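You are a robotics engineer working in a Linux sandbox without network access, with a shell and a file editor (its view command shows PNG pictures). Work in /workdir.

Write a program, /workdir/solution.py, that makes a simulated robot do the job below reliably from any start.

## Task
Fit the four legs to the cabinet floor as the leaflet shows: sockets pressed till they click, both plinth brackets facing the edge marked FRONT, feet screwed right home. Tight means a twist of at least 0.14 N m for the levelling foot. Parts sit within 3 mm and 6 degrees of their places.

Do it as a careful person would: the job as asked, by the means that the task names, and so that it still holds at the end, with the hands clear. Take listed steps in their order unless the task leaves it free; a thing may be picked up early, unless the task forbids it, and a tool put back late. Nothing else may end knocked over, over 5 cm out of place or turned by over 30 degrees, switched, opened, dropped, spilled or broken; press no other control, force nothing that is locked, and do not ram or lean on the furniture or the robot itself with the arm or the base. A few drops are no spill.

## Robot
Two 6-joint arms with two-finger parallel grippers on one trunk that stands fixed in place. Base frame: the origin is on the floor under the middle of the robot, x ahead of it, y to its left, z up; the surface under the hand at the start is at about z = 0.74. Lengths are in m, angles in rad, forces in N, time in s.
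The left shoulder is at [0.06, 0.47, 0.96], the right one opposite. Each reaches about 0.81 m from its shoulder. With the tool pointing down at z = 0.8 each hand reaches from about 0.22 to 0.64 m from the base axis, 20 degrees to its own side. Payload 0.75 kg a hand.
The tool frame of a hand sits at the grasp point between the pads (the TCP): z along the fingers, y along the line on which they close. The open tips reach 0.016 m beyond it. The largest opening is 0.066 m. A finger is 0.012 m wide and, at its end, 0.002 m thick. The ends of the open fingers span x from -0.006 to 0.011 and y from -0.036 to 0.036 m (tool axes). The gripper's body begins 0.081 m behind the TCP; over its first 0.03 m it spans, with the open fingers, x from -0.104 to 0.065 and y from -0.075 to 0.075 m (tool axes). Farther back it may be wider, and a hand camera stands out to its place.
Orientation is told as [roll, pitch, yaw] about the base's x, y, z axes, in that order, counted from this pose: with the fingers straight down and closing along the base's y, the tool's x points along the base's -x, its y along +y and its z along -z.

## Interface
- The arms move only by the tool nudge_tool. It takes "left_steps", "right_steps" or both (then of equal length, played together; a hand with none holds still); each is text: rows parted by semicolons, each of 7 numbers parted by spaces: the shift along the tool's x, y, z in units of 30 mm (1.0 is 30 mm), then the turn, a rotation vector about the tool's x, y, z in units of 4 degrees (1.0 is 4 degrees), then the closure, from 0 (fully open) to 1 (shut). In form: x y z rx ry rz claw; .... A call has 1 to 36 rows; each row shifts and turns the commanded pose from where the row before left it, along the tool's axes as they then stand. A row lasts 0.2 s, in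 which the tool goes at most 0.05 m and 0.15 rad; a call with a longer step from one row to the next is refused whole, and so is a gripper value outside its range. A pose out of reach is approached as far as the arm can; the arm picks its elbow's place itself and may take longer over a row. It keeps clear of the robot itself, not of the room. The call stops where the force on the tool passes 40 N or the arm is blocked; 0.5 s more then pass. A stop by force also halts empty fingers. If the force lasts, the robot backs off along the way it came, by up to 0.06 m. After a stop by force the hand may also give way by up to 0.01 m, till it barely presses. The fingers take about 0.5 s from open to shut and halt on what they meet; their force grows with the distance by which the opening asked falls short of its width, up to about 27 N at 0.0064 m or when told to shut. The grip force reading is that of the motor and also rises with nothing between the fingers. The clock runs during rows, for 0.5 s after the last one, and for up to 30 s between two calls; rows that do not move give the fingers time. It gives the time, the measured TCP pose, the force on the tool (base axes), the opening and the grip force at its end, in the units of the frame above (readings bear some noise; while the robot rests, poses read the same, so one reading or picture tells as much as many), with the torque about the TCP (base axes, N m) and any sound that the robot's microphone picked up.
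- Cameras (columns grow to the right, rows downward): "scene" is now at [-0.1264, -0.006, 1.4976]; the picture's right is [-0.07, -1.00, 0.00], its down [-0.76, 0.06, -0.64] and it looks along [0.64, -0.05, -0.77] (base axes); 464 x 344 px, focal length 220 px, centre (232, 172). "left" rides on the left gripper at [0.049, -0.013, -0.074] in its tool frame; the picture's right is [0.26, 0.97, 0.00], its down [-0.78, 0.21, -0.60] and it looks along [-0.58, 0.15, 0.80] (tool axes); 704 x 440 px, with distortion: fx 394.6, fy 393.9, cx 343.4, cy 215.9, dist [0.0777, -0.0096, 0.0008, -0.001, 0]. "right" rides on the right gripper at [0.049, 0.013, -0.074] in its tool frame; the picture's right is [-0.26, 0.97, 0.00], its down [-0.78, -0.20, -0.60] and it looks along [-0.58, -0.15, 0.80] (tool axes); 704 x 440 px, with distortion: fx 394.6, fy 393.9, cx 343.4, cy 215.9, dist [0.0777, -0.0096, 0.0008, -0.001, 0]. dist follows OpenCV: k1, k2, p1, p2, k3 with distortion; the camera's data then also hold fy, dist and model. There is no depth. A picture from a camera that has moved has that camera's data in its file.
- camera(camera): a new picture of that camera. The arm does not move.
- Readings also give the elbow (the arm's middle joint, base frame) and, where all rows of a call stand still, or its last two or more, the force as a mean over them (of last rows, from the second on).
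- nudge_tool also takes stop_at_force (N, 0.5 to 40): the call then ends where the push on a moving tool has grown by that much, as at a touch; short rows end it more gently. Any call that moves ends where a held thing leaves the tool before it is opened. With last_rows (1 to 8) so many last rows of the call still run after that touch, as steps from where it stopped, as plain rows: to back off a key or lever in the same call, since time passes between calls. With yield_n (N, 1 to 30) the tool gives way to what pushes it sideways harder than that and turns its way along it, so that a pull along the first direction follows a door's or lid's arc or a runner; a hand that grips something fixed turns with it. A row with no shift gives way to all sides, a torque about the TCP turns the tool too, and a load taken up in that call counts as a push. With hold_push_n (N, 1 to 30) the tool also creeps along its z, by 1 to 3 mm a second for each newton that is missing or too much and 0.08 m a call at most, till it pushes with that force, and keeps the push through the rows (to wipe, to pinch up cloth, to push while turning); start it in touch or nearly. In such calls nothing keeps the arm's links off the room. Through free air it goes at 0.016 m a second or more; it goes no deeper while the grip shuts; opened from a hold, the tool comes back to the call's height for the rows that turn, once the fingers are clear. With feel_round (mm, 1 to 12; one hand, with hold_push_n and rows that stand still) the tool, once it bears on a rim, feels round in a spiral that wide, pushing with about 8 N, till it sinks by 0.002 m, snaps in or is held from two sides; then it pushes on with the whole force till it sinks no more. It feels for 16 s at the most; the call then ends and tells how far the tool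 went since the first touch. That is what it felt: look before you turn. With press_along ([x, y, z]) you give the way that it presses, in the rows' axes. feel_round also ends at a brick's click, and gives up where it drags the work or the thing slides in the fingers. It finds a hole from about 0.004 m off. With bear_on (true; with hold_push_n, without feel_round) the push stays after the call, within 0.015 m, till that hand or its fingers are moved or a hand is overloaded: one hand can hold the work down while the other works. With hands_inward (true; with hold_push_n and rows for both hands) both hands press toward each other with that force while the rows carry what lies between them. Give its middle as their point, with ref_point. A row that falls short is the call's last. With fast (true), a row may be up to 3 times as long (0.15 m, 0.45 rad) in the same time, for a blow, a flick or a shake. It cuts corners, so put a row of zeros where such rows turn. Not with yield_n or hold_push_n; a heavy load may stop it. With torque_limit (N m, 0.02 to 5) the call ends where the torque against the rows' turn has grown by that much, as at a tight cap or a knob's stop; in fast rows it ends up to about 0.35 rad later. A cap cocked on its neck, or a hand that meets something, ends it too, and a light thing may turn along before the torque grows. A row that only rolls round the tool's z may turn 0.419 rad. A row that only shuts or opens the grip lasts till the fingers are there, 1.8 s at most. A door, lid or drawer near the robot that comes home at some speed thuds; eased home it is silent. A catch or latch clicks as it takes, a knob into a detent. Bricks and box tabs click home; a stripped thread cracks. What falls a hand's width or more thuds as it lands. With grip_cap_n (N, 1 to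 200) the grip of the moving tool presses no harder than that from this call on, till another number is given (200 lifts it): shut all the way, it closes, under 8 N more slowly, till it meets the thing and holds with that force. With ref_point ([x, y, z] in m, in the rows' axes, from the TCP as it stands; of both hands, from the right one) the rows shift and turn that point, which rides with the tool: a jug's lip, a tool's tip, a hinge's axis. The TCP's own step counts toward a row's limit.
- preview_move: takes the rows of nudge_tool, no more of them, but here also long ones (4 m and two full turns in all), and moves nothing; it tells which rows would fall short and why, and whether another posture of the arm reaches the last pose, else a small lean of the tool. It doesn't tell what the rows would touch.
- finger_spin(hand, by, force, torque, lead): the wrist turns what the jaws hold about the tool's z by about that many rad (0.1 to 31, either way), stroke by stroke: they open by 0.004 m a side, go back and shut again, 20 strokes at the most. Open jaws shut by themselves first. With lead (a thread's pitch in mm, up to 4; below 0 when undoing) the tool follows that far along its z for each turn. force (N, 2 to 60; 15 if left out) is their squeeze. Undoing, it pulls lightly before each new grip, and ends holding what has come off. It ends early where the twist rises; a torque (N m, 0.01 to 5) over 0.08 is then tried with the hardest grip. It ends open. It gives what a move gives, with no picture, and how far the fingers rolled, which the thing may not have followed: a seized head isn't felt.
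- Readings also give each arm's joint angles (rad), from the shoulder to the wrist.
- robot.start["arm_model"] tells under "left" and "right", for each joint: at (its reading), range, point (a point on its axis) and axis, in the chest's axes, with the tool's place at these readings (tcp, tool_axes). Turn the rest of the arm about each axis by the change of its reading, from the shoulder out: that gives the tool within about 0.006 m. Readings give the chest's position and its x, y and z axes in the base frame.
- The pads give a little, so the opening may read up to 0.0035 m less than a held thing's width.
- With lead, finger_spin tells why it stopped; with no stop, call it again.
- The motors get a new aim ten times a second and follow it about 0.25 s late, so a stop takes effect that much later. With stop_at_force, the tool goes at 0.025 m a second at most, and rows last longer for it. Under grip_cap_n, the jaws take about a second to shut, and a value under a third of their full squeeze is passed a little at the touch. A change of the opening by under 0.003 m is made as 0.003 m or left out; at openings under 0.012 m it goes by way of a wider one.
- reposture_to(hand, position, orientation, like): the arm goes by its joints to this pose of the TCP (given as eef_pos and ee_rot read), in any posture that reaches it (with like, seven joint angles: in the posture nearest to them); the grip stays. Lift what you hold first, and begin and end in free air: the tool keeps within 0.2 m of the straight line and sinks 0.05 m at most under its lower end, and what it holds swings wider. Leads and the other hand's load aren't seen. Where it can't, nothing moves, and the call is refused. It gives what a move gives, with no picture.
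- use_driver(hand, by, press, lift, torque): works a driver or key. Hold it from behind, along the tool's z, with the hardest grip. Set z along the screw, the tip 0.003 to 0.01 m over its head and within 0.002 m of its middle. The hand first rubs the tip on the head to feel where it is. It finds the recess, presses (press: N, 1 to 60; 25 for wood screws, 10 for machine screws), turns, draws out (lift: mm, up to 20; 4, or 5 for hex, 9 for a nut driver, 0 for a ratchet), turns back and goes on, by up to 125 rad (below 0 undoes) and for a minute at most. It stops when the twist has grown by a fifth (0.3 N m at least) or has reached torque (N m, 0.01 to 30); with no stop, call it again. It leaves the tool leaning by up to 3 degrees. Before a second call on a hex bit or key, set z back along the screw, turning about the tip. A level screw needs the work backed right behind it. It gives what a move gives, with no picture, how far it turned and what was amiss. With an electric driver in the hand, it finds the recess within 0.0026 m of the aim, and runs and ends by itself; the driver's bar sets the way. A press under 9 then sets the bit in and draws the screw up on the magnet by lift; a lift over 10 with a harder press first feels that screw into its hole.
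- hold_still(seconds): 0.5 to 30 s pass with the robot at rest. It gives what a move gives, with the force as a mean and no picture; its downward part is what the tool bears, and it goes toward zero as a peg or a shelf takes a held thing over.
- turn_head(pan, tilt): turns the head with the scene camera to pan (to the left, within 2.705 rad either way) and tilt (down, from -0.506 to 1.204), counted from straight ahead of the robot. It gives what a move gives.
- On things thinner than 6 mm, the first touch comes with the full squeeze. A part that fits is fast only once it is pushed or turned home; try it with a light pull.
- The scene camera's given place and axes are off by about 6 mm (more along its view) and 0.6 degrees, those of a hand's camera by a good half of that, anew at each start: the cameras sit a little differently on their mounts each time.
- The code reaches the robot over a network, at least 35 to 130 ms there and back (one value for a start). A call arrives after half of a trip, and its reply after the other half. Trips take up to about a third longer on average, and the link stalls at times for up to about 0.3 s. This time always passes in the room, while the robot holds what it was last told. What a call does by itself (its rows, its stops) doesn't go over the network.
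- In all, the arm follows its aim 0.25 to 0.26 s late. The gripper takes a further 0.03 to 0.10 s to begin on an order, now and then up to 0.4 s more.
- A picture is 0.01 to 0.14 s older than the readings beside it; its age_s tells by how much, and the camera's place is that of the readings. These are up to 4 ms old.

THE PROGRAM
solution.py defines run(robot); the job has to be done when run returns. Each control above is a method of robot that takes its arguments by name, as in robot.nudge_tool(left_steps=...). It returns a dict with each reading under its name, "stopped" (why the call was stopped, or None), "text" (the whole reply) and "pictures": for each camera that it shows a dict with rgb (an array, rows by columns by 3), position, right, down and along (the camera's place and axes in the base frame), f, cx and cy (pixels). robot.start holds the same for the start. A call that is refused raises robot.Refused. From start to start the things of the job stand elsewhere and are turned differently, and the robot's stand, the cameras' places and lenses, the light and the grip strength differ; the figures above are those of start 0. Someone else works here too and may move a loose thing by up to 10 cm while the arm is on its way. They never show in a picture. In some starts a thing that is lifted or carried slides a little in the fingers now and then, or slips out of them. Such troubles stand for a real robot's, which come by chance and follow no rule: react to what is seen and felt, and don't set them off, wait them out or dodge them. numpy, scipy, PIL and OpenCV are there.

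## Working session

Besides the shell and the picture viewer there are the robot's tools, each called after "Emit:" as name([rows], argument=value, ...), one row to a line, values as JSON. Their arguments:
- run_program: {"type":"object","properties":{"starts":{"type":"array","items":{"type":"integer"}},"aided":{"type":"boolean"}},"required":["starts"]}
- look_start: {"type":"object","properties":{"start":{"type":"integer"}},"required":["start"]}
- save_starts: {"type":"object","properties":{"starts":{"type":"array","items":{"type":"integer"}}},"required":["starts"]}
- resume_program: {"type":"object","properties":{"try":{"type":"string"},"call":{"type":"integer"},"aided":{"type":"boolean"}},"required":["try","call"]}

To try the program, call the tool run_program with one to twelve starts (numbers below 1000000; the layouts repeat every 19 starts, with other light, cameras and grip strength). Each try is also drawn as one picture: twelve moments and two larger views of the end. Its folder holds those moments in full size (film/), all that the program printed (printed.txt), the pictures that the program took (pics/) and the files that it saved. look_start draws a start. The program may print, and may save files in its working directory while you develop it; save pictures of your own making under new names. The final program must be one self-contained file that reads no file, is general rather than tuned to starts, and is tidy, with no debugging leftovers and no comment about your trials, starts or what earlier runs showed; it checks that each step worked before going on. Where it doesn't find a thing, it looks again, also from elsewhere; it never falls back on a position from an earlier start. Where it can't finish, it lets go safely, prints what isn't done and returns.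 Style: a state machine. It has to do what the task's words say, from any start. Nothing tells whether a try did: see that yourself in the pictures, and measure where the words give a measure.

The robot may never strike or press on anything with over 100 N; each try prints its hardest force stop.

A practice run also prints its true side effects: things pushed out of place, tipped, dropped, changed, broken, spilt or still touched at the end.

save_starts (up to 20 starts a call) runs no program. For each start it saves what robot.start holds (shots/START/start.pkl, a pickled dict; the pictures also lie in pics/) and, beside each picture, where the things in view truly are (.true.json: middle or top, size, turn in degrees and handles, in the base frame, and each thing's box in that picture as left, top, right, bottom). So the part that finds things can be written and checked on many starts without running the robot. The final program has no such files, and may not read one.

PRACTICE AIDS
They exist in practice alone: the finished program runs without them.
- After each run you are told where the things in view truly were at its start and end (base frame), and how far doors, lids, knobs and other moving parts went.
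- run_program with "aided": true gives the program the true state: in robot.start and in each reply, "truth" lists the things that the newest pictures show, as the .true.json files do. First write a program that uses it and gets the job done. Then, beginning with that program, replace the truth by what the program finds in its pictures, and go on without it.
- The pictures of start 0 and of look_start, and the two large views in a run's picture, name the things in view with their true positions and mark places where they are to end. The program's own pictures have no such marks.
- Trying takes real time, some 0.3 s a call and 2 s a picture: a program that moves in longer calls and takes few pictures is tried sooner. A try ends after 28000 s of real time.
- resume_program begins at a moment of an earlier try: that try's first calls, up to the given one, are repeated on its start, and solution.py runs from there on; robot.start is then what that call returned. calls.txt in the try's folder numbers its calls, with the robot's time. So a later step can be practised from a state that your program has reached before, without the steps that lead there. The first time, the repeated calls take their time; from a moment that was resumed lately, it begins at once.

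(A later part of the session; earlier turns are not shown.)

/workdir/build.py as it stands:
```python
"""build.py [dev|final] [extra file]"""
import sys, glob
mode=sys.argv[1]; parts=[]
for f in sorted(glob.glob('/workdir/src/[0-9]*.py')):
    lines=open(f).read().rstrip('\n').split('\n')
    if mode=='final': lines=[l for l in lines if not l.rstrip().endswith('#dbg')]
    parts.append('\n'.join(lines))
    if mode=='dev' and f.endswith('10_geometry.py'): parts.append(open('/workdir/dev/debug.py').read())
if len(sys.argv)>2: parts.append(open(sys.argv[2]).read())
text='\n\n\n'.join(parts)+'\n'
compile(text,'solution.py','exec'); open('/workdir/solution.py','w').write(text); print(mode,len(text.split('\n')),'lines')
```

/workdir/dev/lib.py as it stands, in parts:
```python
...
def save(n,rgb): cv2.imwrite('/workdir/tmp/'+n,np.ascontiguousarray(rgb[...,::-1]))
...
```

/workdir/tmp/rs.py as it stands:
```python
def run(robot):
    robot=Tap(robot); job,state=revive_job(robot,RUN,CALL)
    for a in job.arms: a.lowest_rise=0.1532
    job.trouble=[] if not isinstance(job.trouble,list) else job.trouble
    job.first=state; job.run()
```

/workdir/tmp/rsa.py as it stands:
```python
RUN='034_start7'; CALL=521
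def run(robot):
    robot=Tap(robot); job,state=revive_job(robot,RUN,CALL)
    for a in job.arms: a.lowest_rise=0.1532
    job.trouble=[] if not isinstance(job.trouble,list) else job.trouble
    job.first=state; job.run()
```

```bash
cd /workdir && cat src/40_arm.py src/55_planner.py
```

```text
# ----------------------------------------------------------------------------
# One arm: its true pose, and moves that allow for its sag and friction
# ----------------------------------------------------------------------------

JOINTS = [0, 1, 3, 4, 5, 6]
FULL_OPENING, FULL_SQUEEZE = 0.066, 200
SAG = np.array([0, -21, -6, 0, 0, 0]) / 1e3
PLAY = np.array([3.6, 13, 2, 0.3, 0.3, 2]) / 1e3
STIFFNESS = np.array([65, 215, 215, 31, 60, 20])
# Joint offsets, tool twist, give of four joints under gravity, and the shoulder's twist.
ERROR_SIGMA = np.r_[np.array([1.5, 1, 1, 3.5, 2.5, 3]) * DEG, spread(0.7, 1.5, 0.2, 0.2),
                    [0.02, 0.03, 0.03, 0.04], spread(1.5, 1.5, 0.3, 0.3)]
STILL = np.zeros(6)


def screws(axes, pivots, point):
    """Columns of the shift and turn at a point for unit turns about the axes."""
    return np.vstack([np.cross(axes, point - pivots).T, axes.T])


def split(pose, other):
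    """The way between two poses as rows that the robot accepts."""
    way = gap(pose, other)
    count = int(max(np.linalg.norm(way[:3]) / 0.049, np.linalg.norm(way[3:]) / 0.147)) + 1
    stops = [blend(pose, other, k / count) for k in range(count + 1)]
    return [gap(a, b) for a, b in zip(stops, stops[1:])]


class Arm:
    """Poses are those of the true tool. goal holds the joint angles that the last row was to
    reach, aim what the motors were told for that, slack the part of it that friction takes, and
    load the part that makes the tool push."""

    def __init__(self, robot, side):
        self.robot, self.side = robot, side
        self.sign = 1 if side == "left" else -1
        model, chest = robot.start["arm_model"][side], np.array(robot.start["chest position"])
        self.zero = np.array(model["at"])[JOINTS]
        self.limits = np.array(model["range"])[JOINTS].T
        self.pivots = np.array(model["point"])[JOINTS] + chest
        self.axes = unit(np.array(model["axis"])[JOINTS])
        self.tip = frame(model["tcp"] + chest, nearest_rotation(np.array(model["tool_axes"]).T))
        self.shoulder = self.pivots[1]
        self.span = np.linalg.norm(np.diff(self.pivots[[1, 2, 4]], axis=0), axis=1).sum()
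        self.lowest_rise = np.arcsin(unit(self.pivots[2] - self.shoulder)[2]) - (self.limits[1, 1] - self.zero[1])
        self.hand_length = np.linalg.norm(self.tip[:3, 3] - self.pivots[4])
        self.lens = Picture(robot.start["pictures"][side])
        self.drawn_mount = self.mount = inverse(self.tip) @ self.lens.pose
        self.errors = np.zeros(len(ERROR_SIGMA))
        self.slack = self.load = STILL
        self.claw = 0.0
        self.clicks = 0
        self.read(robot.start)
        self.goal = self.angles
        self.anchor()

    # Kinematics

    def chain(self, angles):
        """The tool's pose as it is read, and each joint's pivot and axis, at these angles."""
        pose, pivots, axes = np.eye(4), np.empty((6, 3)), np.empty((6, 3))
        for j in range(6):
            pivots[j], axes[j] = moved(pose, self.pivots[j]), pose[:3, :3] @ self.axes[j]
            turn = exp_rot(self.axes[j] * (angles[j] - self.zero[j]))
            pose = pose @ frame(self.pivots[j] - turn @ self.pivots[j], turn)
        return pose @ self.tip, pivots, axes

    def levers(self, angles):
        """How gravity bears on the second to fifth joint."""
        pose, pivots, axes = self.chain(angles)
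        arms = np.array([(pivots[2] + pivots[4]) / 2, pivots[4], pose[:3, 3], pose[:3, 3]]) - pivots[1:5]
        return arms[:, 0] * axes[1:5, 1] - arms[:, 1] * axes[1:5, 0]

    def true_chain(self, angles):
        offsets = self.errors[:6] + np.r_[0, self.levers(angles) * self.errors[12:16], 0]
        pose, pivots, axes = self.chain(angles + offsets)
        stand = nudged(frame(self.shoulder), self.errors[16:]) @ frame(-self.shoulder)
        return stand @ nudged(pose, self.errors[6:12]), moved(stand, pivots), axes @ stand[:3, :3].T

    def error_slopes(self, angles):
        """The tool's pose, and how it shifts and turns in the base's axes with each error."""
        pose, pivots, axes = self.true_chain(angles)
        joints = screws(axes, pivots, pose[:3, 3])
        stand = np.c_[np.eye(6)[:, :3], screws(np.eye(3), self.shoulder, pose[:3, 3])]
        return pose, np.c_[joints, np.kron(np.eye(2), pose[:3, :3]), joints[:, 1:5] * self.levers(angles), stand]

    def solve(self, target, angles, chain):
        """The joint angles near the given ones that bring the chain closest to the target."""
        for _ in range(40):
            pose, pivots, axes = chain(angles)
            miss = np.r_[target[:3, 3] - pose[:3, 3], log_rot(target[:3, :3] @ pose[:3, :3].T)]
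            if np.abs(miss).max() < 2e-5:
                break
            slopes = screws(axes, pivots, pose[:3, 3])
            step = np.linalg.solve(slopes.T @ slopes + 2e-5 * np.eye(6), slopes.T @ miss)
            angles = np.clip(angles + step * min(1, 0.3 / np.abs(step).max()), *self.limits)
        return angles

    def wrist(self, poses):
        """The way from the shoulder to the wrist with the tool at these poses."""
        return poses[..., :3, 3] - self.hand_length * poses[..., :3, 2] - self.shoulder

    def posture(self, pose):
        """The joint angles for a pose, with the wrist wound up the least."""
        wrist = self.wrist(pose)
        plain = np.r_[self.axes[0, 2] * np.arctan2(wrist[1], wrist[0]), self.zero[1:3], 0, self.zero[4], 0]
        angles = self.solve(pose, plain, self.true_chain)
        if abs(angles[5]) < self.limits[1, 5]:
            return angles
        return self.solve(pose, angles * (1, 1, 1, 1, 1, -1), self.true_chain)

    def within_reach(self, pose, share=0.98):
        """The pose, drawn in toward the shoulder if it needs more than that share of the arm's span."""
        wrist = self.wrist(pose)
        excess = np.hypot(*wrist[:2]) - np.sqrt((share * self.span) ** 2 - wrist[2] ** 2)
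        return shifted(pose, -max(excess, 0) * unit(wrist * (1, 1, 0)))

    @property
    def pose(self):
        return self.true_chain(self.angles)[0]

    # Moves

    def read(self, reply):
        side = self.side
        turn = Rotation.from_euler("xyz", reply[side + "_ee_rot"]).as_matrix() @ TOOL_DOWN
        angles = np.array(reply[side + "_joint angles"])[JOINTS]
        self.angles = self.solve(frame(reply[side + "_eef_pos"], turn), angles, self.chain)
        self.opening = reply[side + "_opening"]
        self.force = np.array(reply[side + "_wrist_force"])  #dbg
        self.listen(reply)
        if "commanded pose" in reply["text"]:
            self.slack, self.load, self.goal, self.aim = -SAG, STILL, self.angles, self.angles
        return reply

    def listen(self, reply):
        sounds = " ".join(line for line in reply["text"].splitlines() if line.startswith("heard"))
        self.clicks += "snap" in sounds or "click" in sounds

    def anchor(self, share=1.0):
        """Takes a share of the last miss to be lasting, so that the next rows make up for it."""
        self.goal = self.goal + share * (self.angles - self.goal)
        self.aim = self.goal + SAG + self.slack + self.load

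    def rows_to(self, target, push=0.0):
        """The rows that carry the motors' aim on to the target, and beyond it for a downward push."""
        goal = self.solve(target, self.goal, self.true_chain)
        self.slack = np.clip(self.slack + 2.3 * (goal - self.goal), -PLAY, PLAY)
        pose, pivots, axes = self.chain(goal)
        self.load = -push * screws(axes, pivots, pose[:3, 3])[2] / STIFFNESS
        aim = goal + SAG + self.slack + self.load
        rows = split(self.chain(self.aim)[0], self.chain(aim)[0])
        self.goal, self.aim = goal, aim
        return rows

    def steps(self, rows):
        values = [(*row[:3] / 0.03, *row[3:] / (4 * DEG), self.claw) for row in rows]
        return {self.side + "_steps": "; ".join(" ".join("%.5f" % value for value in row) for row in values)}

    def send(self, rows, **options):
        """Plays the rows and tells whether they ran to their end."""
        for first in range(0, len(rows), 36):
            if self.read(self.robot.nudge_tool(**self.steps(rows[first:first + 36]), **options))["stopped"]:
                return False
        return True

    def follow(self, *targets, speed=0.2, **options):
        """Goes on from the last goal through the targets in straight lines."""
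        pose, rows = self.true_chain(self.goal)[0], []
        for target in targets:
            way = gap(pose, target)
            count = int(max(np.linalg.norm(way[:3]) / (0.2 * speed), np.linalg.norm(way[3:]) / 0.13)) + 1
            for k in range(count):
                rows += self.rows_to(blend(pose, target, (k + 1) / count))
            pose = target
        return self.send(rows + [STILL], **options)

    def move(self, *targets, **options):
        """Goes through the targets from where the free tool truly is, which makes up for earlier misses."""
        self.anchor()
        return self.follow(*targets, **options)

    def press(self, *targets, push=0.0):
        """Goes through the targets, bearing down with about that force."""
        first, *others = [self.rows_to(target, push) for target in targets]
        return self.send([row / 2 for row in first for _ in range(2)] + sum(others, []) + [STILL])

    def line_up(self, target, point, heights, within):
        """Comes down toward the target by the given heights, till a point of the tool stands right above it."""
        for step, height in enumerate(heights):
            self.anchor(0.75 if step else 1.0)
            self.follow(raised(target, height))
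            miss = moved(self.pose, point) - moved(raised(target, height), point)
            askew = np.linalg.norm(gap(self.pose, target)[3:])
            log("line_up", step, np.round(miss * 1e3, 1), round(askew / DEG, 2))  #dbg
            if height == heights[-1] and np.linalg.norm(miss * (1, 1, 0.4)) < within and askew < within * 800 * DEG:
                break

    def roll(self, angle, **options):
        """Turns the tool about its own axis, by its last joint alone."""
        count = int(abs(angle) / 0.415) + 1
        return self.send([np.r_[0, 0, 0, 0, 0, angle / count]] * count + [STILL], **options)

    def centre_on(self, target):
        """Rolls the open hand round to a pose on its own axis, and makes up for its drift."""
        self.roll((self.posture(target) - self.angles)[5] * np.sign(self.axes[5] @ self.tip[:3, 2]))
        self.line_up(target, np.zeros(3), (0, 0, 0, 0), 0.002)

    def grip(self, opening, squeeze=FULL_SQUEEZE):
        self.claw = float(np.clip(1 - opening / FULL_OPENING, 0, 1))
        self.send([STILL] * 2, grip_cap_n=squeeze)

    # The hand's camera

    def look(self):
        reply = self.robot.camera(camera=self.side)
        self.listen(reply)
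        picture = Picture(reply["pictures"][self.side])
        self.angles = self.solve(picture.pose @ inverse(self.drawn_mount), self.angles, self.chain)
        return self.sited(picture, self.pose)

    def sited(self, picture, pose):
        """The picture as one that is taken with the tool at that pose."""
        picture.pose, picture.white = pose @ self.mount, self.lens.white
        picture.screens = [(finger_shape(self.opening), inverse(self.mount), 0.0007)]
        return picture

    def find_mount(self):
        """Learns where the camera sits on the hand from the fingers' edges. In the brightest
        of all its pictures so far, nothing else is dark."""
        self.lens.rgb = np.maximum(self.lens.rgb, self.look().rgb)
        fingers, drawn = finger_shape(self.opening), inverse(self.drawn_mount)
        doubt = doubt_of(spread(3.5, 7, 0.2, 0.2))
        outlines = self.lens.showing(np.maximum(self.lens.rgb, 0.5 * np.percentile(self.lens.rgb, 80)))
        fit = locate(outlines, fingers, drawn, doubt, count=12000)
        fit = refine(self.lens.showing(self.lens.rgb), fingers, fit.pose, doubt, drawn, reaches=(3, 2))
        log("mount", self.side, round(fit.match, 2), f6(gap(self.drawn_mount, inverse(fit.pose))))  #dbg
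        if fit.match > 0.85:
            self.mount = inverse(fit.pose)
        return fit.match > 0.85


def move_together(paths):
    """Takes each arm through its own list of poses, all in step and in short rows."""
    rows = {}
    for arm, path in paths.items():
        arm.anchor()
        rows[arm] = [np.sum(arm.rows_to(pose), 0) for pose in path] + [STILL]
    for first in range(0, len(rows[arm]), 36):
        steps = {key: text for arm in paths for key, text in arm.steps(rows[arm][first:first + 36]).items()}
        reply = arm.robot.nudge_tool(**steps)
        for arm in paths:
            arm.read(reply)
        if reply["stopped"]:
            break
# ----------------------------------------------------------------------------
# Choosing grips and ways that the arms can reach without touching anything
# ----------------------------------------------------------------------------

def hand_points(opening):
    """Points on the hand, with some room to spare round all but the fingertips."""
    points = []
    for share in (0, 0.15, 0.35, 0.6, 1.0):
        xs = np.array([-0.0014, 0.0035, 0.0083]) + share * np.array([-0.021, 0, 0.013])
        ys = opening / 2 + np.array([0, 0.002]) + share * np.array([0.005, 0.024])
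        points += [(x, w * y, 0.016 - 0.051 * share) for x in xs for y in ys for w in (1, -1)]
    points += [(x, y, -0.075) for x in np.linspace(-0.108, 0.069, 7) for y in np.linspace(-0.08, 0.08, 6)]
    points += [(x, y, -0.111) for x in (-0.11, 0.071) for y in np.linspace(-0.08, 0.08, 6)]
    points += [(x, y, z) for x, z in ((0.035, -0.056), (0.072, -0.066)) for y in (-0.035, 0, 0.035)]
    points += [(x, y, z) for z in (-0.16, -0.22) for x, y in ring_points(0.06, np.arange(8) * np.pi / 4)]
    return np.array(points)


def snug(width):
    """The least opening with which the fingers safely come down round something of that width."""
    return min(width + 0.013, FULL_OPENING)


HAND = hand_points(FULL_OPENING)
TRUNK_ROOM = 0.23


class Terrain:
    """The height of everything on the table, on a grid, with each thing widened by a margin."""
    CELL, CORNER, SIZE = 0.004, np.array([0.0, -0.8]), np.array([280, 400])
    DECK_EDGE, DECK_TOP = 0.175, 0.84

    def __init__(self, table, things, margin):
        heights = np.full(self.SIZE, table, np.float32)
        heights[:round(self.DECK_EDGE / self.CELL)] = self.DECK_TOP
        solids = [moved(pose, corners) for shape, pose in things for corners in shape.corners]
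        for corners in sorted(solids, key=lambda corners: corners[:, 2].max()):
            outline = cv2.convexHull(np.ascontiguousarray(self.cells(corners)[:, ::-1]))
            cv2.fillConvexPoly(heights, outline, max(corners[:, 2].max(), table))
        width = 2 * round(margin / self.CELL) + 1
        self.heights = cv2.dilate(heights, cv2.getStructuringElement(cv2.MORPH_ELLIPSE, (width, width)))

    def cells(self, points):
        return np.clip(np.rint((points[..., :2] - self.CORNER) / self.CELL), 0, self.SIZE - 1).astype(np.int32)

    def under(self, points):
        cells = self.cells(points)
        return self.heights[cells[..., 0], cells[..., 1]]

    def clearance(self, poses, points):
        """For each pose, how high the lowest of its points stands over what is under it."""
        placed = points @ poses[..., :3, :3].swapaxes(-1, -2) + poses[..., None, :3, 3]
        return (placed[..., 2] - self.under(placed)).min(-1)


def strain(arm, tools):
    """What it costs the arm to bring its tool to each of these poses; endless where it cannot."""
    wrist, (x, y, z) = arm.wrist(tools), np.moveaxis(tools[..., :3, :3], -1, 0)
    stretch = np.linalg.norm(wrist + 0.015 * UP, axis=-1) / arm.span
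    outward = unit(wrist * (1, 1, 0))
    rise, fold = np.arcsin(unit(wrist)[..., 2]), np.arccos(np.minimum(stretch, 1))
    slope, shoulder_room = (rise - fold)[..., None], rise + fold - arm.lowest_rise
    forearm = outward * np.cos(slope) + UP * np.sin(slope)
    hinge = np.cross(forearm, z)
    bend = np.sum(hinge * np.cross(UP, outward), -1)
    sway = np.sqrt(np.maximum(np.sum(hinge ** 2, -1) - bend ** 2, 0))
    roll = np.arctan2(np.sum(hinge * x, -1), np.sum(hinge * y, -1))
    lean = np.arccos(np.clip(-z[..., 2], -1, 1))
    cost = (np.maximum(stretch - 0.88, 0) / 0.06) ** 2 + (lean / (20 * DEG)) ** 2 + 0.5 * (roll / (90 * DEG)) ** 2
    cost += (np.maximum(0.5 - bend, 0) / 0.2) ** 2 + (np.maximum(0.11 - shoulder_room, 0) / 0.03) ** 2
    cost += (np.maximum(np.abs(roll) - 110 * DEG, 0) / (20 * DEG)) ** 2
    cost += (np.maximum(TRUNK_ROOM - np.linalg.norm((wrist + arm.shoulder)[..., :2], axis=-1), 0) / 0.015) ** 2
    fine = (stretch < 0.972) & (stretch > 0.35) & (shoulder_room > 0) & (np.abs(roll) < 150 * DEG)
    fine &= (bend > 0.12 + 0.2 * sway) & (np.sum(forearm * z, -1) > np.cos(arm.limits[1, 4] - 0.2))
    return np.where(fine, cost, np.inf)


def effort(arm, tools, terrain):
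    """The same, and endless also where the open hand has no room."""
    costs = strain(arm, tools)
    fine = costs < np.inf
    costs[fine] += np.where(terrain.clearance(tools[fine], HAND) > 0, 0, np.inf)
    return costs


class Routes:
    """The cheapest ways for a part into one of the open seats, if need be by way of setting it
    down on the floor and taking it anew: with another grip or hand, or to stand it upright."""
    STOPS = np.mgrid[-0.1:0.05:0.035, -0.035:0.04:0.035].reshape(2, -1).T
    REGRASP = 4.0

    def __init__(self, arms, terrain, edge, kind, floor, legs, toppled):
        self.kind, self.terrain, self.floor = kind, terrain, floor
        turns = np.arange(kind.symmetry) * 2 * np.pi / kind.symmetry
        self.legs = [leg for leg in legs for _ in turns]
        homes = np.array([floor @ on_leg(leg, kind.seat, turn) for leg in legs for turn in turns])
        spots = np.array([floor @ upright(x, y, 0, yaw * DEG) for x, y in self.STOPS for yaw in ALL_ROUND])
        stances = slice(None if toppled else 1)
        released = spots[:, None] @ kind.releases[stances]
        settled = released @ kind.tipping[stances]
        free = np.minimum(terrain.clearance(released, kind.corners), terrain.clearance(settled, kind.corners)) > -0.001
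        released, settled = released[free], settled[free]
        tips = np.any(np.abs(released - settled) > 0.01, (1, 2))
        risk = 2 * tips + 30 * np.maximum(edge + 0.13 - settled[:, 0, 3], 0)
        self.places = np.concatenate([homes, released])
        misfit = kind.misfit(kind.grips)
        fitting = {arm: effort(arm, homes[:, None] @ kind.grips, terrain).min(0) + misfit for arm in arms}
        putting = {arm: effort(arm, released[:, None] @ kind.grips, terrain) for arm in arms}
        taking = {arm: effort(arm, settled[:, None] @ kind.grips, terrain) if toppled else putting[arm] for arm in arms}
        self.onward = {arm: fitting[arm] + kind.awkward for arm in arms}
        for _ in range(5):
            self.to_go = np.min([(taking[arm] + self.onward[arm]).min(1) for arm in arms], 0) + self.REGRASP + risk
            by_stop = {arm: (putting[arm] + self.to_go[:, None]).min(0, initial=np.inf) for arm in arms}
            self.onward = {arm: np.minimum(fitting[arm], by_stop[arm]) + kind.awkward for arm in arms}

    def take(self, bench, part, failed):
        """The cost, arm and grip of the best way to take a part, away from the tool poses that have failed.
        A round part that has toppled can be gripped from any side."""
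        rolls = ALL_ROUND if self.kind.round and not part.erect else [0]
        grips = np.array([upright(yaw=roll * DEG) @ self.kind.grips for roll in rolls])
        tools = part.pose @ grips
        extra = bench.crowding(part, tools, self.kind.widths)
        for tool in failed:
            extra += 3 * (np.linalg.norm((tools - tool)[..., :3, :] * (1, 1, 1, 20), axis=(-2, -1)) < 0.6)
        costs = {arm: strain(arm, tools) + onward + extra for arm, onward in self.onward.items()}
        arm = min(costs, key=lambda arm: costs[arm].min())
        return costs[arm].min(), arm, grips.reshape(-1, 4, 4)[costs[arm].argmin()]

    def put(self, arm, grip, regrasp):
        """For the part as it is held: the cost of its best place, that place on the floor, and a seat's leg."""
        fitting = np.full(len(self.legs), np.inf if regrasp else self.kind.misfit(grip))
        costs = effort(arm, self.places @ grip, self.terrain) + np.r_[fitting, self.to_go]
        best = costs.argmin()
        return costs[best], inverse(self.floor) @ self.places[best], self.legs[best] if best < len(self.legs) else None


def way_over(arm, target, terrain, points, lowest):
    """Poses that lead up, across and down to the target with the points of the tool clear of everything."""
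    start, turning = arm.pose, arm.posture(target) - arm.angles
    count = int(max(apart(start, target) / 0.038, np.linalg.norm(turning[3:]) / 0.2)) + 1
    shares = np.linspace(0, 1, count + 1)
    turns = [arm.true_chain(arm.angles + share * turning)[0][:3, :3] for share in shares]
    path = frames(start[:3, 3] + np.outer(shares, target[:3, 3] - start[:3, 3]), turns)
    height = max((path[:, 2, 3] - terrain.clearance(path, points)).max() + 0.018, lowest)
    path = [arm.within_reach(raised(pose, max(height - pose[2, 3], 0))) for pose in path]
    return path[:1] + path + path[-1:] + [target]
```

```bash
cd /workdir && ls runs/043_start113 runs/043_start113/pics | head -20; ls runs/043_start113/pics | tail -30; tail -75 runs/043_start113/calls.txt | cut -c1-170
```

```text
runs/043_start113:
calls.txt
film
film.png
pics
printed.txt
solution.py

runs/043_start113/pics:
000_left.json
000_left.png
000_right.json
000_right.png
000_scene.json
000_scene.png
003_scene.json
003_scene.png
005_left.json
005_left.png
006_left.json
791_right.json
791_right.png
797_right.json
797_right.png
800_right.json
800_right.png
811_left.json
811_left.png
818_left.json
818_left.png
820_left.json
820_left.png
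835_left.json
835_left.png
887_left.json
887_left.png
890_left.json
890_left.png
899_left.json
899_left.png
902_right.json
902_right.png
911_right.json
911_right.png
920_right.json
920_right.png
929_right.json
929_right.png
938_right.json
938_right.png
802 1428.5 s nudge_tool
803 1429.6 s nudge_tool
804 1430.6 s nudge_tool
805 1432.8 s nudge_tool
806 1435.6 s nudge_tool
807 1436.8 s nudge_tool
808 1438.7 s nudge_tool
809 1439.7 s nudge_tool
810 1440.7 s nudge_tool
811 1441.7 s nudge_tool
812 1449.9 s finger_spin
813 1450.9 s nudge_tool
814 1452.7 s nudge_tool
815 1453.8 s nudge_tool
816 1468.3 s finger_spin
817 1469.3 s nudge_tool
818 1470.4 s nudge_tool
819 1471.4 s nudge_tool
820 1483.9 s finger_spin
821 1485.0 s nudge_tool
822 1486.0 s nudge_tool
823 1487.2 s nudge_tool
824 1490.5 s nudge_tool
825 1490.5 s camera
826 1492.7 s nudge_tool
827 1492.8 s camera
828 1494.2 s nudge_tool
829 1495.4 s nudge_tool
830 1496.4 s nudge_tool
831 1497.4 s nudge_tool
832 1499.2 s nudge_tool
833 1500.7 s nudge_tool
834 1502.1 s nudge_tool
835 1504.8 s nudge_tool
836 1505.0 s camera
837 1508.4 s nudge_tool
838 1511.6 s nudge_tool
839 1511.8 s camera
840 1513.2 s nudge_tool
841 1514.4 s nudge_tool
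842 1515.4 s nudge_tool
843 1516.5 s nudge_tool
844 1518.3 s nudge_tool
845 1519.9 s nudge_tool
846 1521.1 s nudge_tool
847 1523.6 s nudge_tool
848 1523.7 s camera
849 1525.1 s nudge_tool
850 1526.3 s nudge_tool
851 1527.3 s nudge_tool
852 1528.3 s nudge_tool
853 1530.2 s nudge_tool
854 1531.8 s nudge_tool
855 1533.0 s nudge_tool
856 1535.4 s nudge_tool
857 1535.5 s camera
858 1536.9 s nudge_tool
859 1538.2 s nudge_tool
860 1539.2 s nudge_tool
861 1540.2 s nudge_tool
862 1542.0 s nudge_tool
863 1543.7 s nudge_tool
864 1544.9 s nudge_tool
865 1547.3 s nudge_tool
866 1547.4 s camera
867 1548.9 s nudge_tool
868 1550.1 s nudge_tool
869 1551.1 s nudge_tool
870 1552.1 s nudge_tool
871 1554.0 s nudge_tool
872 1555.6 s nudge_tool
873 1556.8 s nudge_tool
874 1559.2 s nudge_tool
875 1559.4 s camera
876 1562.8 s nudge_tool
```

```bash
cd /workdir && python3 -c "
from PIL import Image
n=['899_left','902_right','911_right','920_right','929_right','938_right']
im=Image.new('RGB',(1408,1320))
for i,k in enumerate(n):
    im.paste(Image.open('runs/043_start113/pics/%s.png'%k),((i%2)*704,(i//2)*440))
im.save('tmp/v113.png')"; cat rs.sh; cat dev/debug.py
```

```text
rs () 
{ 
    ( echo "RUN='$1'; CALL=$2";
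    cat tmp/rs.py ) > tmp/rsa.py;
    python3 build.py dev tmp/rsa.py
}
# development-only helpers, prepended to dev builds
import time, pickle, os, traceback
np.set_printoptions(precision=4,suppress=True,linewidth=200)
_LOG=[None]; _N=[0]; _SHOTS=[True]
def f6(t): return np.round(np.asarray(t)*np.r_[[1e3]*3,[1/DEG]*3],1).tolist()
def xyz(p): return [round(p[0,3],4),round(p[1,3],4),round(p[2,3],4),round(yaw_of(p)/DEG,1),round(lean_of(p)/DEG,1)]
def log(*a):
    if _LOG[0] is not None:
        _LOG[0].write(' '.join(str(x) for x in a).replace('np.float64','')+'\n'); _LOG[0].flush()
def shot(pic,tag,items):
    if _LOG[0] is None or not _SHOTS[0]: return
    im=(255*(pic.rgb/255.)**0.6).astype(np.uint8)
    for shape,pose in items:
        o=Outline(pic,shape,pose)
        for p,s in zip(o.pixels,o.sides): cv2.circle(im,(int(p[0]*16),int(p[1]*16)),12,(255,0,0) if s else (0,255,255),-1,cv2.LINE_AA,4)
    k=0
    while os.path.exists('v%03d_%s%s.jpg'%(_N[0],tag,k or '')): k+=1
    cv2.imwrite('v%03d_%s%s.jpg'%(_N[0],tag,k or ''),im[::-1,::-1,::-1] if pic.size[0]>500 else im[...,::-1])
def keep(tag,obj):
    if _LOG[0] is not None: pickle.dump(obj,open('k%03d_%s.pkl'%(_N[0],tag),'wb'))
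def plain(pic): return dict(rgb=pic.rgb.astype(np.uint8),focal=pic.focal,centre=pic.centre,dist=pic.dist,pose=pic.pose)
class Tap:
    def __init__(s,robot):
        s.r=robot; s.start=robot.start; s.Refused=robot.Refused; s.truth=robot.start.get('truth'); s.t0=time.time()
        _LOG[0]=open('log.txt','w'); cv2.setNumThreads(1)
        with open('raw.pkl','wb') as f: pickle.dump(('start',{},{**{x:v for x,v in s.start.items() if x not in('pictures','truth')},'pictures':{h:{**p,'rgb':p['rgb'][:2,:2]} for h,p in (s.start.get('pictures') or {}).items()}}),f)
    def __getattr__(s,name):
        def call(**k):
            t=time.time(); r=getattr(s.r,name)(**k); _N[0]+=1
            if r.get('truth'): s.truth=r['truth']
            with open('raw.pkl','ab') as f: pickle.dump((name,k,{x:v for x,v in r.items() if x not in('pictures','truth')}),f)
            extra=[l for l in r['text'].split('\n') if not any(l.startswith(x) for x in ('left_','right_','time_s','chest','head pan','truth','stops so far')) and 'joints allow' not in l]
            a=' '.join('%s=%s'%(x,v if not x.endswith('steps') else len(v.split(';'))) for x,v in k.items())
            h='left' if 'left_steps' in k or k.get('hand')=='left' else 'right'
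            if name=='camera': log('#%d'%_N[0],'cam',a,[l for l in extra if l.startswith('heard')] or '')
            else: log('#%d'%_N[0],'t=%s/%d/%d'%(r.get('time_s'),time.time()-s.t0,time.process_time()),name[:6],a,*[r.get(h+x) for x in('_eef_pos','_wrist_force','_opening')],' '.join(extra)[:300])
            return r
        return call

import io
def _named(): return {**{k.name:k for k in KINDS},'FLOOR':FLOOR,'LEAFLET':LEAFLET,'POCKET':POCKET,**{'c'+c.__name__:c for c in (Job,Arm,Bench,Survey,Part,Picture)}}
def snapshot(job):
    arms=job.arms if isinstance(job,Job) else job.survey.arms; robots=[a.robot for a in arms]
    for a in arms: a.robot=None
    try: return _snapshot(job)
    finally:
        for a,r in zip(arms,robots): a.robot=r
def _snapshot(job):
    names={id(v):k for k,v in _named().items()}; cls=(Job,Arm,Bench,Survey,Part,Picture); seen={}
    def enc(o):
        if id(o) in names and not isinstance(o,(int,float,str)): return ('@',names[id(o)])
        if isinstance(o,cls):
            if id(o) in seen: return ('&',seen[id(o)])
            seen[id(o)]=n=len(seen); return ('#',n,'c'+type(o).__name__,{k:enc(v) for k,v in o.__dict__.items() if k not in('rgb','channels','screens','first')})
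        if isinstance(o,list): return ('[',[enc(v) for v in o])
        if isinstance(o,tuple): return ('(',[enc(v) for v in o])
        return ('=',o)
    return enc(job)
def restore(data):
    names=_named(); seen={}
    def dec(e):
        if e[0]=='@': return names[e[1]]
        if e[0]=='&': return seen[e[1]]
        if e[0]=='#':
            o=seen[e[1]]=object.__new__(names[e[2]])
            for k,v in e[3].items(): setattr(o,k,dec(v))
            return o
        if e[0]=='[': return [dec(v) for v in e[1]]
        if e[0]=='(': return tuple(dec(v) for v in e[1])
        return e[1]
    return dec(data)
def revive_job(robot,run,call):
    state,data=pickle.load(open('/workdir/runs/%s/k%03d_job.pkl'%(run,call),'rb')); job=restore(data); job.robot=robot; _N[0]=call
    for arm,w in zip(job.arms,globals().get('WHITE',(None,None))):
        arm.robot=robot
        if w is not None: arm.lens.white=np.array(w,float)
    return job,getattr(job,state)
def advance(job,state,until):
    for a in job.arms: a.load=STILL
    while state and state.__name__!=until:
        log('== STATE',state.__name__)
        try: state=state()
        except Dropped: state=job.recover
    return state

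def checkpoint(job,state):
    log("== STATE", state.__name__, job.part and job.part.kind.name, job.arm and job.arm.side, job.leg)
    if getattr(job.robot, "truth", None): log("truth", [(t["name"][-6:], *t["centre"], t["yaw"] + 90, t["tilt"]) for t in job.robot.truth if job.part and job.part.kind.name in t["name"]])
    robot, job.robot = job.robot, None
    for arm in job.arms: arm.robot = None
    if state.__name__ in ("choose", "recover"): keep("job", (state.__name__, snapshot(job)))
    job.robot = robot
    for arm in job.arms: arm.robot = robot
_CHAOS=[None]
def chaos(job,arm,path):
    return _CHAOS[0](job,arm,path) if _CHAOS[0] and job.holding else path
```

View /workdir/tmp/v113.png

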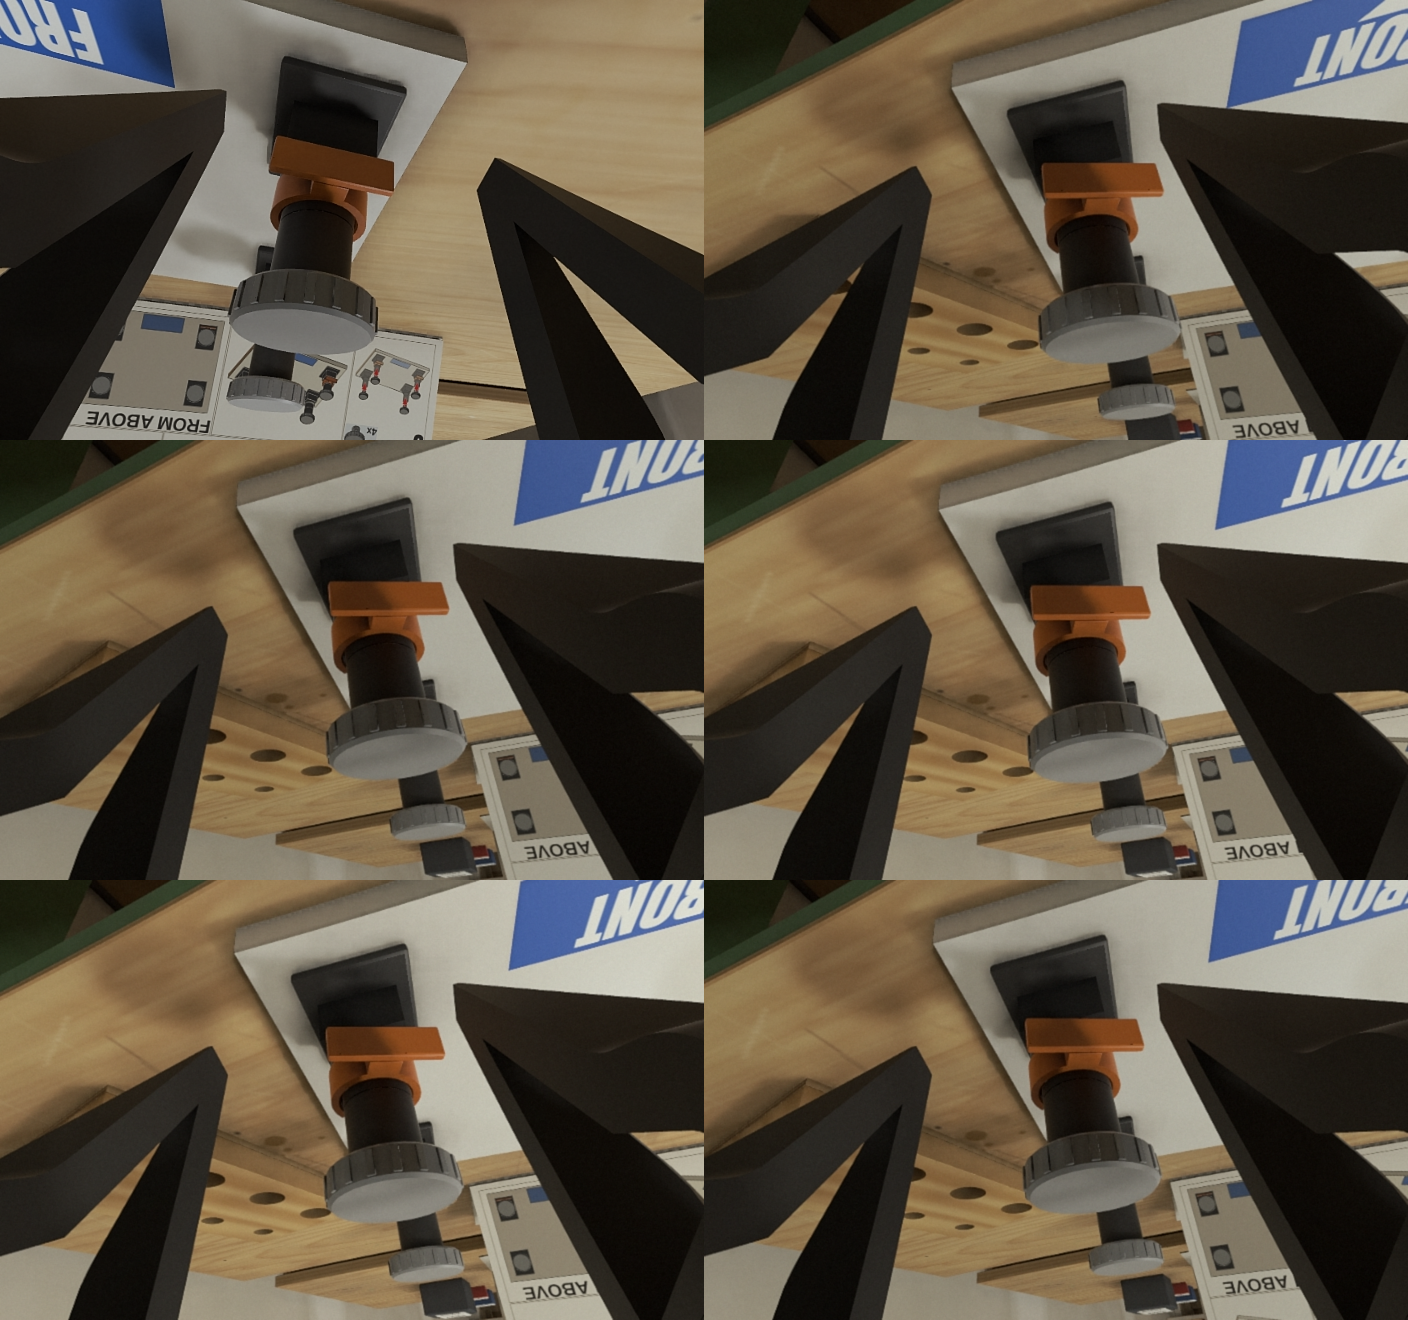

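```bash
cd /workdir && cp solution.py tmp/solution_final_043.py && python3 build.py dev && cat lg.py | head -40; cat tmp/rs.py
```

```text
dev 2360 lines
"""lg.py run start [from_call [to_call]] [-a] [-g regex] : condensed log"""
import sys,re,glob
a=[x for x in sys.argv[1:]]; g=None
if '-g' in a: i=a.index('-g'); g=a[i+1]; del a[i:i+2]
full='-a' in a; tr='-t' in a; a=[x for x in a if x not in('-a','-t')]
d=glob.glob('/workdir/runs/%03d_start%s'%(int(a[0]),a[1]))[0]; lo=int(a[2]) if len(a)>2 else 0; hi=int(a[3]) if len(a)>3 else 99999
n=0; out=[]
for l in open(d+'/log.txt'):
    l=l.rstrip().replace('(','').replace(')','').replace(', ',' ').replace('-0.0 ','0 ').replace(' 0.0 ',' 0 ')
    if l.startswith('#'):
        n=int(l.split()[0][1:])
        if not full and not any(w in l for w in ('stopped','heard','short','finger_','commanded')) or ' cam ' in l: continue
        l=re.sub(r't=([\d.]+)/\d+/\d+',r'\1s',l).replace('nudge_ ','').replace('_steps','')
    elif l.startswith('truth') and not tr: continue
    elif l.startswith('== STATE'): l='==%d %s'%(n,l[9:])
    if lo<=n<=hi and (g is None or re.search(g,l)): out.append((('%d '%n) if g and l[0] not in '#=' else '')+l[:330])
print('\n'.join(out))
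def run(robot):
    robot=Tap(robot); job,state=revive_job(robot,RUN,CALL)
    for a in job.arms: a.lowest_rise=0.1532
    job.trouble=[] if not isinstance(job.trouble,list) else job.trouble
    job.first=state; job.run()
```

Emit:
run_program(starts=[112,113], aided=true)

```text
start 112: the program ran to its end; ended at 1466 s after 828 calls; force stops 0; side effects: none; picture: runs/044_start112/film.png
truly, at the start (base frame, m): cabinet floor middle [0.549, -0.035, 0.749], turned -92.0 degrees; leg tube middle [0.467, -0.308, 0.788], turned -99.0 degrees; leg tube middle [0.541, -0.32, 0.788], turned -99.0 degrees; leg tube middle [0.615, -0.332, 0.788], turned -99.0 degrees; leg tube middle [0.689, -0.343, 0.788], turned -99.0 degrees; plinth bracket middle [0.712, 0.277, 0.748], turned -70.0 degrees; plinth bracket middle [0.672, 0.404, 0.748], turned -117.0 degrees; leg socket middle [0.459, 0.222, 0.76], turned -98.0 degrees; levelling foot middle [0.454, -0.391, 0.767], turned -99.0 degrees; leg socket middle [0.455, 0.336, 0.76], turned -87.0 degrees; levelling foot middle [0.528, -0.403, 0.767], turned -99.0 degrees; leg socket middle [0.575, 0.227, 0.76], turned -107.0 degrees; levelling foot middle [0.602, -0.414, 0.767], turned -99.0 degrees; leg socket middle [0.569, 0.336, 0.76], turned -78.0 degrees; levelling foot middle [0.676, -0.426, 0.767], turned -99.0 degrees; leg rack middle [0.572, -0.367, 0.754], turned -99.0 degrees
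truly, at the end (base frame, m): cabinet floor middle [0.541, -0.033, 0.749], turned -91.0 degrees; leg tube middle [0.622, -0.17, 0.807], turned -91.0 degrees; leg tube middle [0.459, 0.104, 0.806], turned -91.0 degrees; leg tube middle [0.628, 0.101, 0.806], turned -1.0 degrees; plinth bracket middle [0.444, -0.165, 0.806], turned -92.0 degrees; plinth bracket middle [0.451, 0.104, 0.806], turned -93.0 degrees; leg socket middle [0.459, 0.104, 0.767], turned -91.0 degrees; levelling foot middle [0.622, -0.17, 0.842], turned -61.0 degrees; leg socket middle [0.629, 0.1, 0.767], turned -91.0 degrees; levelling foot middle [0.628, 0.101, 0.842], turned -31.0 degrees; leg socket middle [0.452, -0.166, 0.768], turned -91.0 degrees; levelling foot middle [0.453, -0.166, 0.842], turned -61.0 degrees; leg socket middle [0.622, -0.17, 0.768], turned -91.0 degrees; levelling foot middle [0.459, 0.104, 0.842], turned -62.0 degrees; leg rack middle [0.569, -0.366, 0.754], turned -100.0 degrees
All four legs are fitted.

start 113: the program ran to its end; ended at 2218 s after 1126 calls; force stops 1, the hardest at 43 N; side effects: none; picture: runs/044_start113/film.png
truly, at the start (base frame, m): cabinet floor middle [0.544, -0.004, 0.749], turned -101.0 degrees; leg tube middle [0.456, -0.333, 0.788], turned -78.0 degrees; leg tube middle [0.529, -0.317, 0.788], turned -78.0 degrees; leg tube middle [0.603, -0.301, 0.788], turned -78.0 degrees; leg tube middle [0.676, -0.285, 0.788], turned -78.0 degrees; plinth bracket middle [0.72, 0.258, 0.748], turned -81.0 degrees; plinth bracket middle [0.654, 0.414, 0.748], turned -101.0 degrees; leg socket middle [0.427, 0.274, 0.76], turned -101.0 degrees; levelling foot middle [0.474, -0.415, 0.767], turned -78.0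 degrees; leg socket middle [0.451, 0.358, 0.76], turned -92.0 degrees; levelling foot middle [0.547, -0.399, 0.767], turned -78.0 degrees; leg socket middle [0.565, 0.27, 0.76], turned -86.0 degrees; levelling foot middle [0.621, -0.383, 0.767], turned -78.0 degrees; leg socket middle [0.556, 0.397, 0.76], turned -82.0 degrees; levelling foot middle [0.694, -0.367, 0.767], turned -78.0 degrees; leg rack middle [0.575, -0.35, 0.754], turned -78.0 degrees
truly, at the end (base frame, m): cabinet floor middle [0.535, -0.005, 0.749], turned -101.0 degrees; leg tube middle [0.426, -0.122, 0.807], turned -101.0 degrees; leg tube middle [0.593, -0.154, 0.806], turned -101.0 degrees; leg tube middle [0.476, 0.143, 0.806], turned -11.0 degrees; leg tube middle [0.643, 0.112, 0.806], turned -11.0 degrees; plinth bracket middle [0.418, -0.121, 0.806], turned -101.0 degrees; plinth bracket middle [0.468, 0.145, 0.806], turned -100.0 degrees; leg socket middle [0.476, 0.144, 0.767], turned -101.0 degrees; levelling foot middle [0.643, 0.112, 0.842], turned -153.0 degrees; leg socket middle [0.643, 0.112, 0.767], turned -101.0 degrees; levelling foot middle [0.593, -0.154, 0.842], turned -70.0 degrees; leg socket middle [0.426, -0.122, 0.768], turned -101.0 degrees; levelling foot middle [0.426, -0.122, 0.842], turned -40.0 degrees; leg socket middle [0.593, -0.153, 0.768], turned -101.0 degrees; levelling foot middle [0.476, 0.143, 0.842], turned -7.0 degrees; leg rack middle [0.572, -0.354, 0.754], turned -77.0 degrees
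Setback: a bracket cannot be put anywhere as it is held
Setback: a bracket slipped out
Setback: a foot slipped out
Setback: a foot slipped out
Setback: a foot cannot be put anywhere as it is held
Setback: the fingers did not get hold of a foot
Setback: the fingers did not get hold of a foot
Setback: the fingers did not get hold of a foot
Setback: the fingers did not get hold of a foot
Setback: a foot cannot be put anywhere as it is held
Setback: the fingers did not get hold of a foot
Setback: a foot cannot be put anywhere as it is held
Setback: the fingers did not get hold of a foot
Setback: a foot needs another grip
Setback: a foot needs another grip
Setback: a foot needs another grip
Setback: a foot is not where it was
Setback: the fingers did not get hold of a foot
Setback: a foot needs another grip
Setback: a foot is not where it was
Setback: a foot needs another grip
Setback: a foot is not where it was
Setback: a foot needs another grip
Setback: a foot is not where it was
Setback: a foot is not where it was
All four legs are fitted.
```

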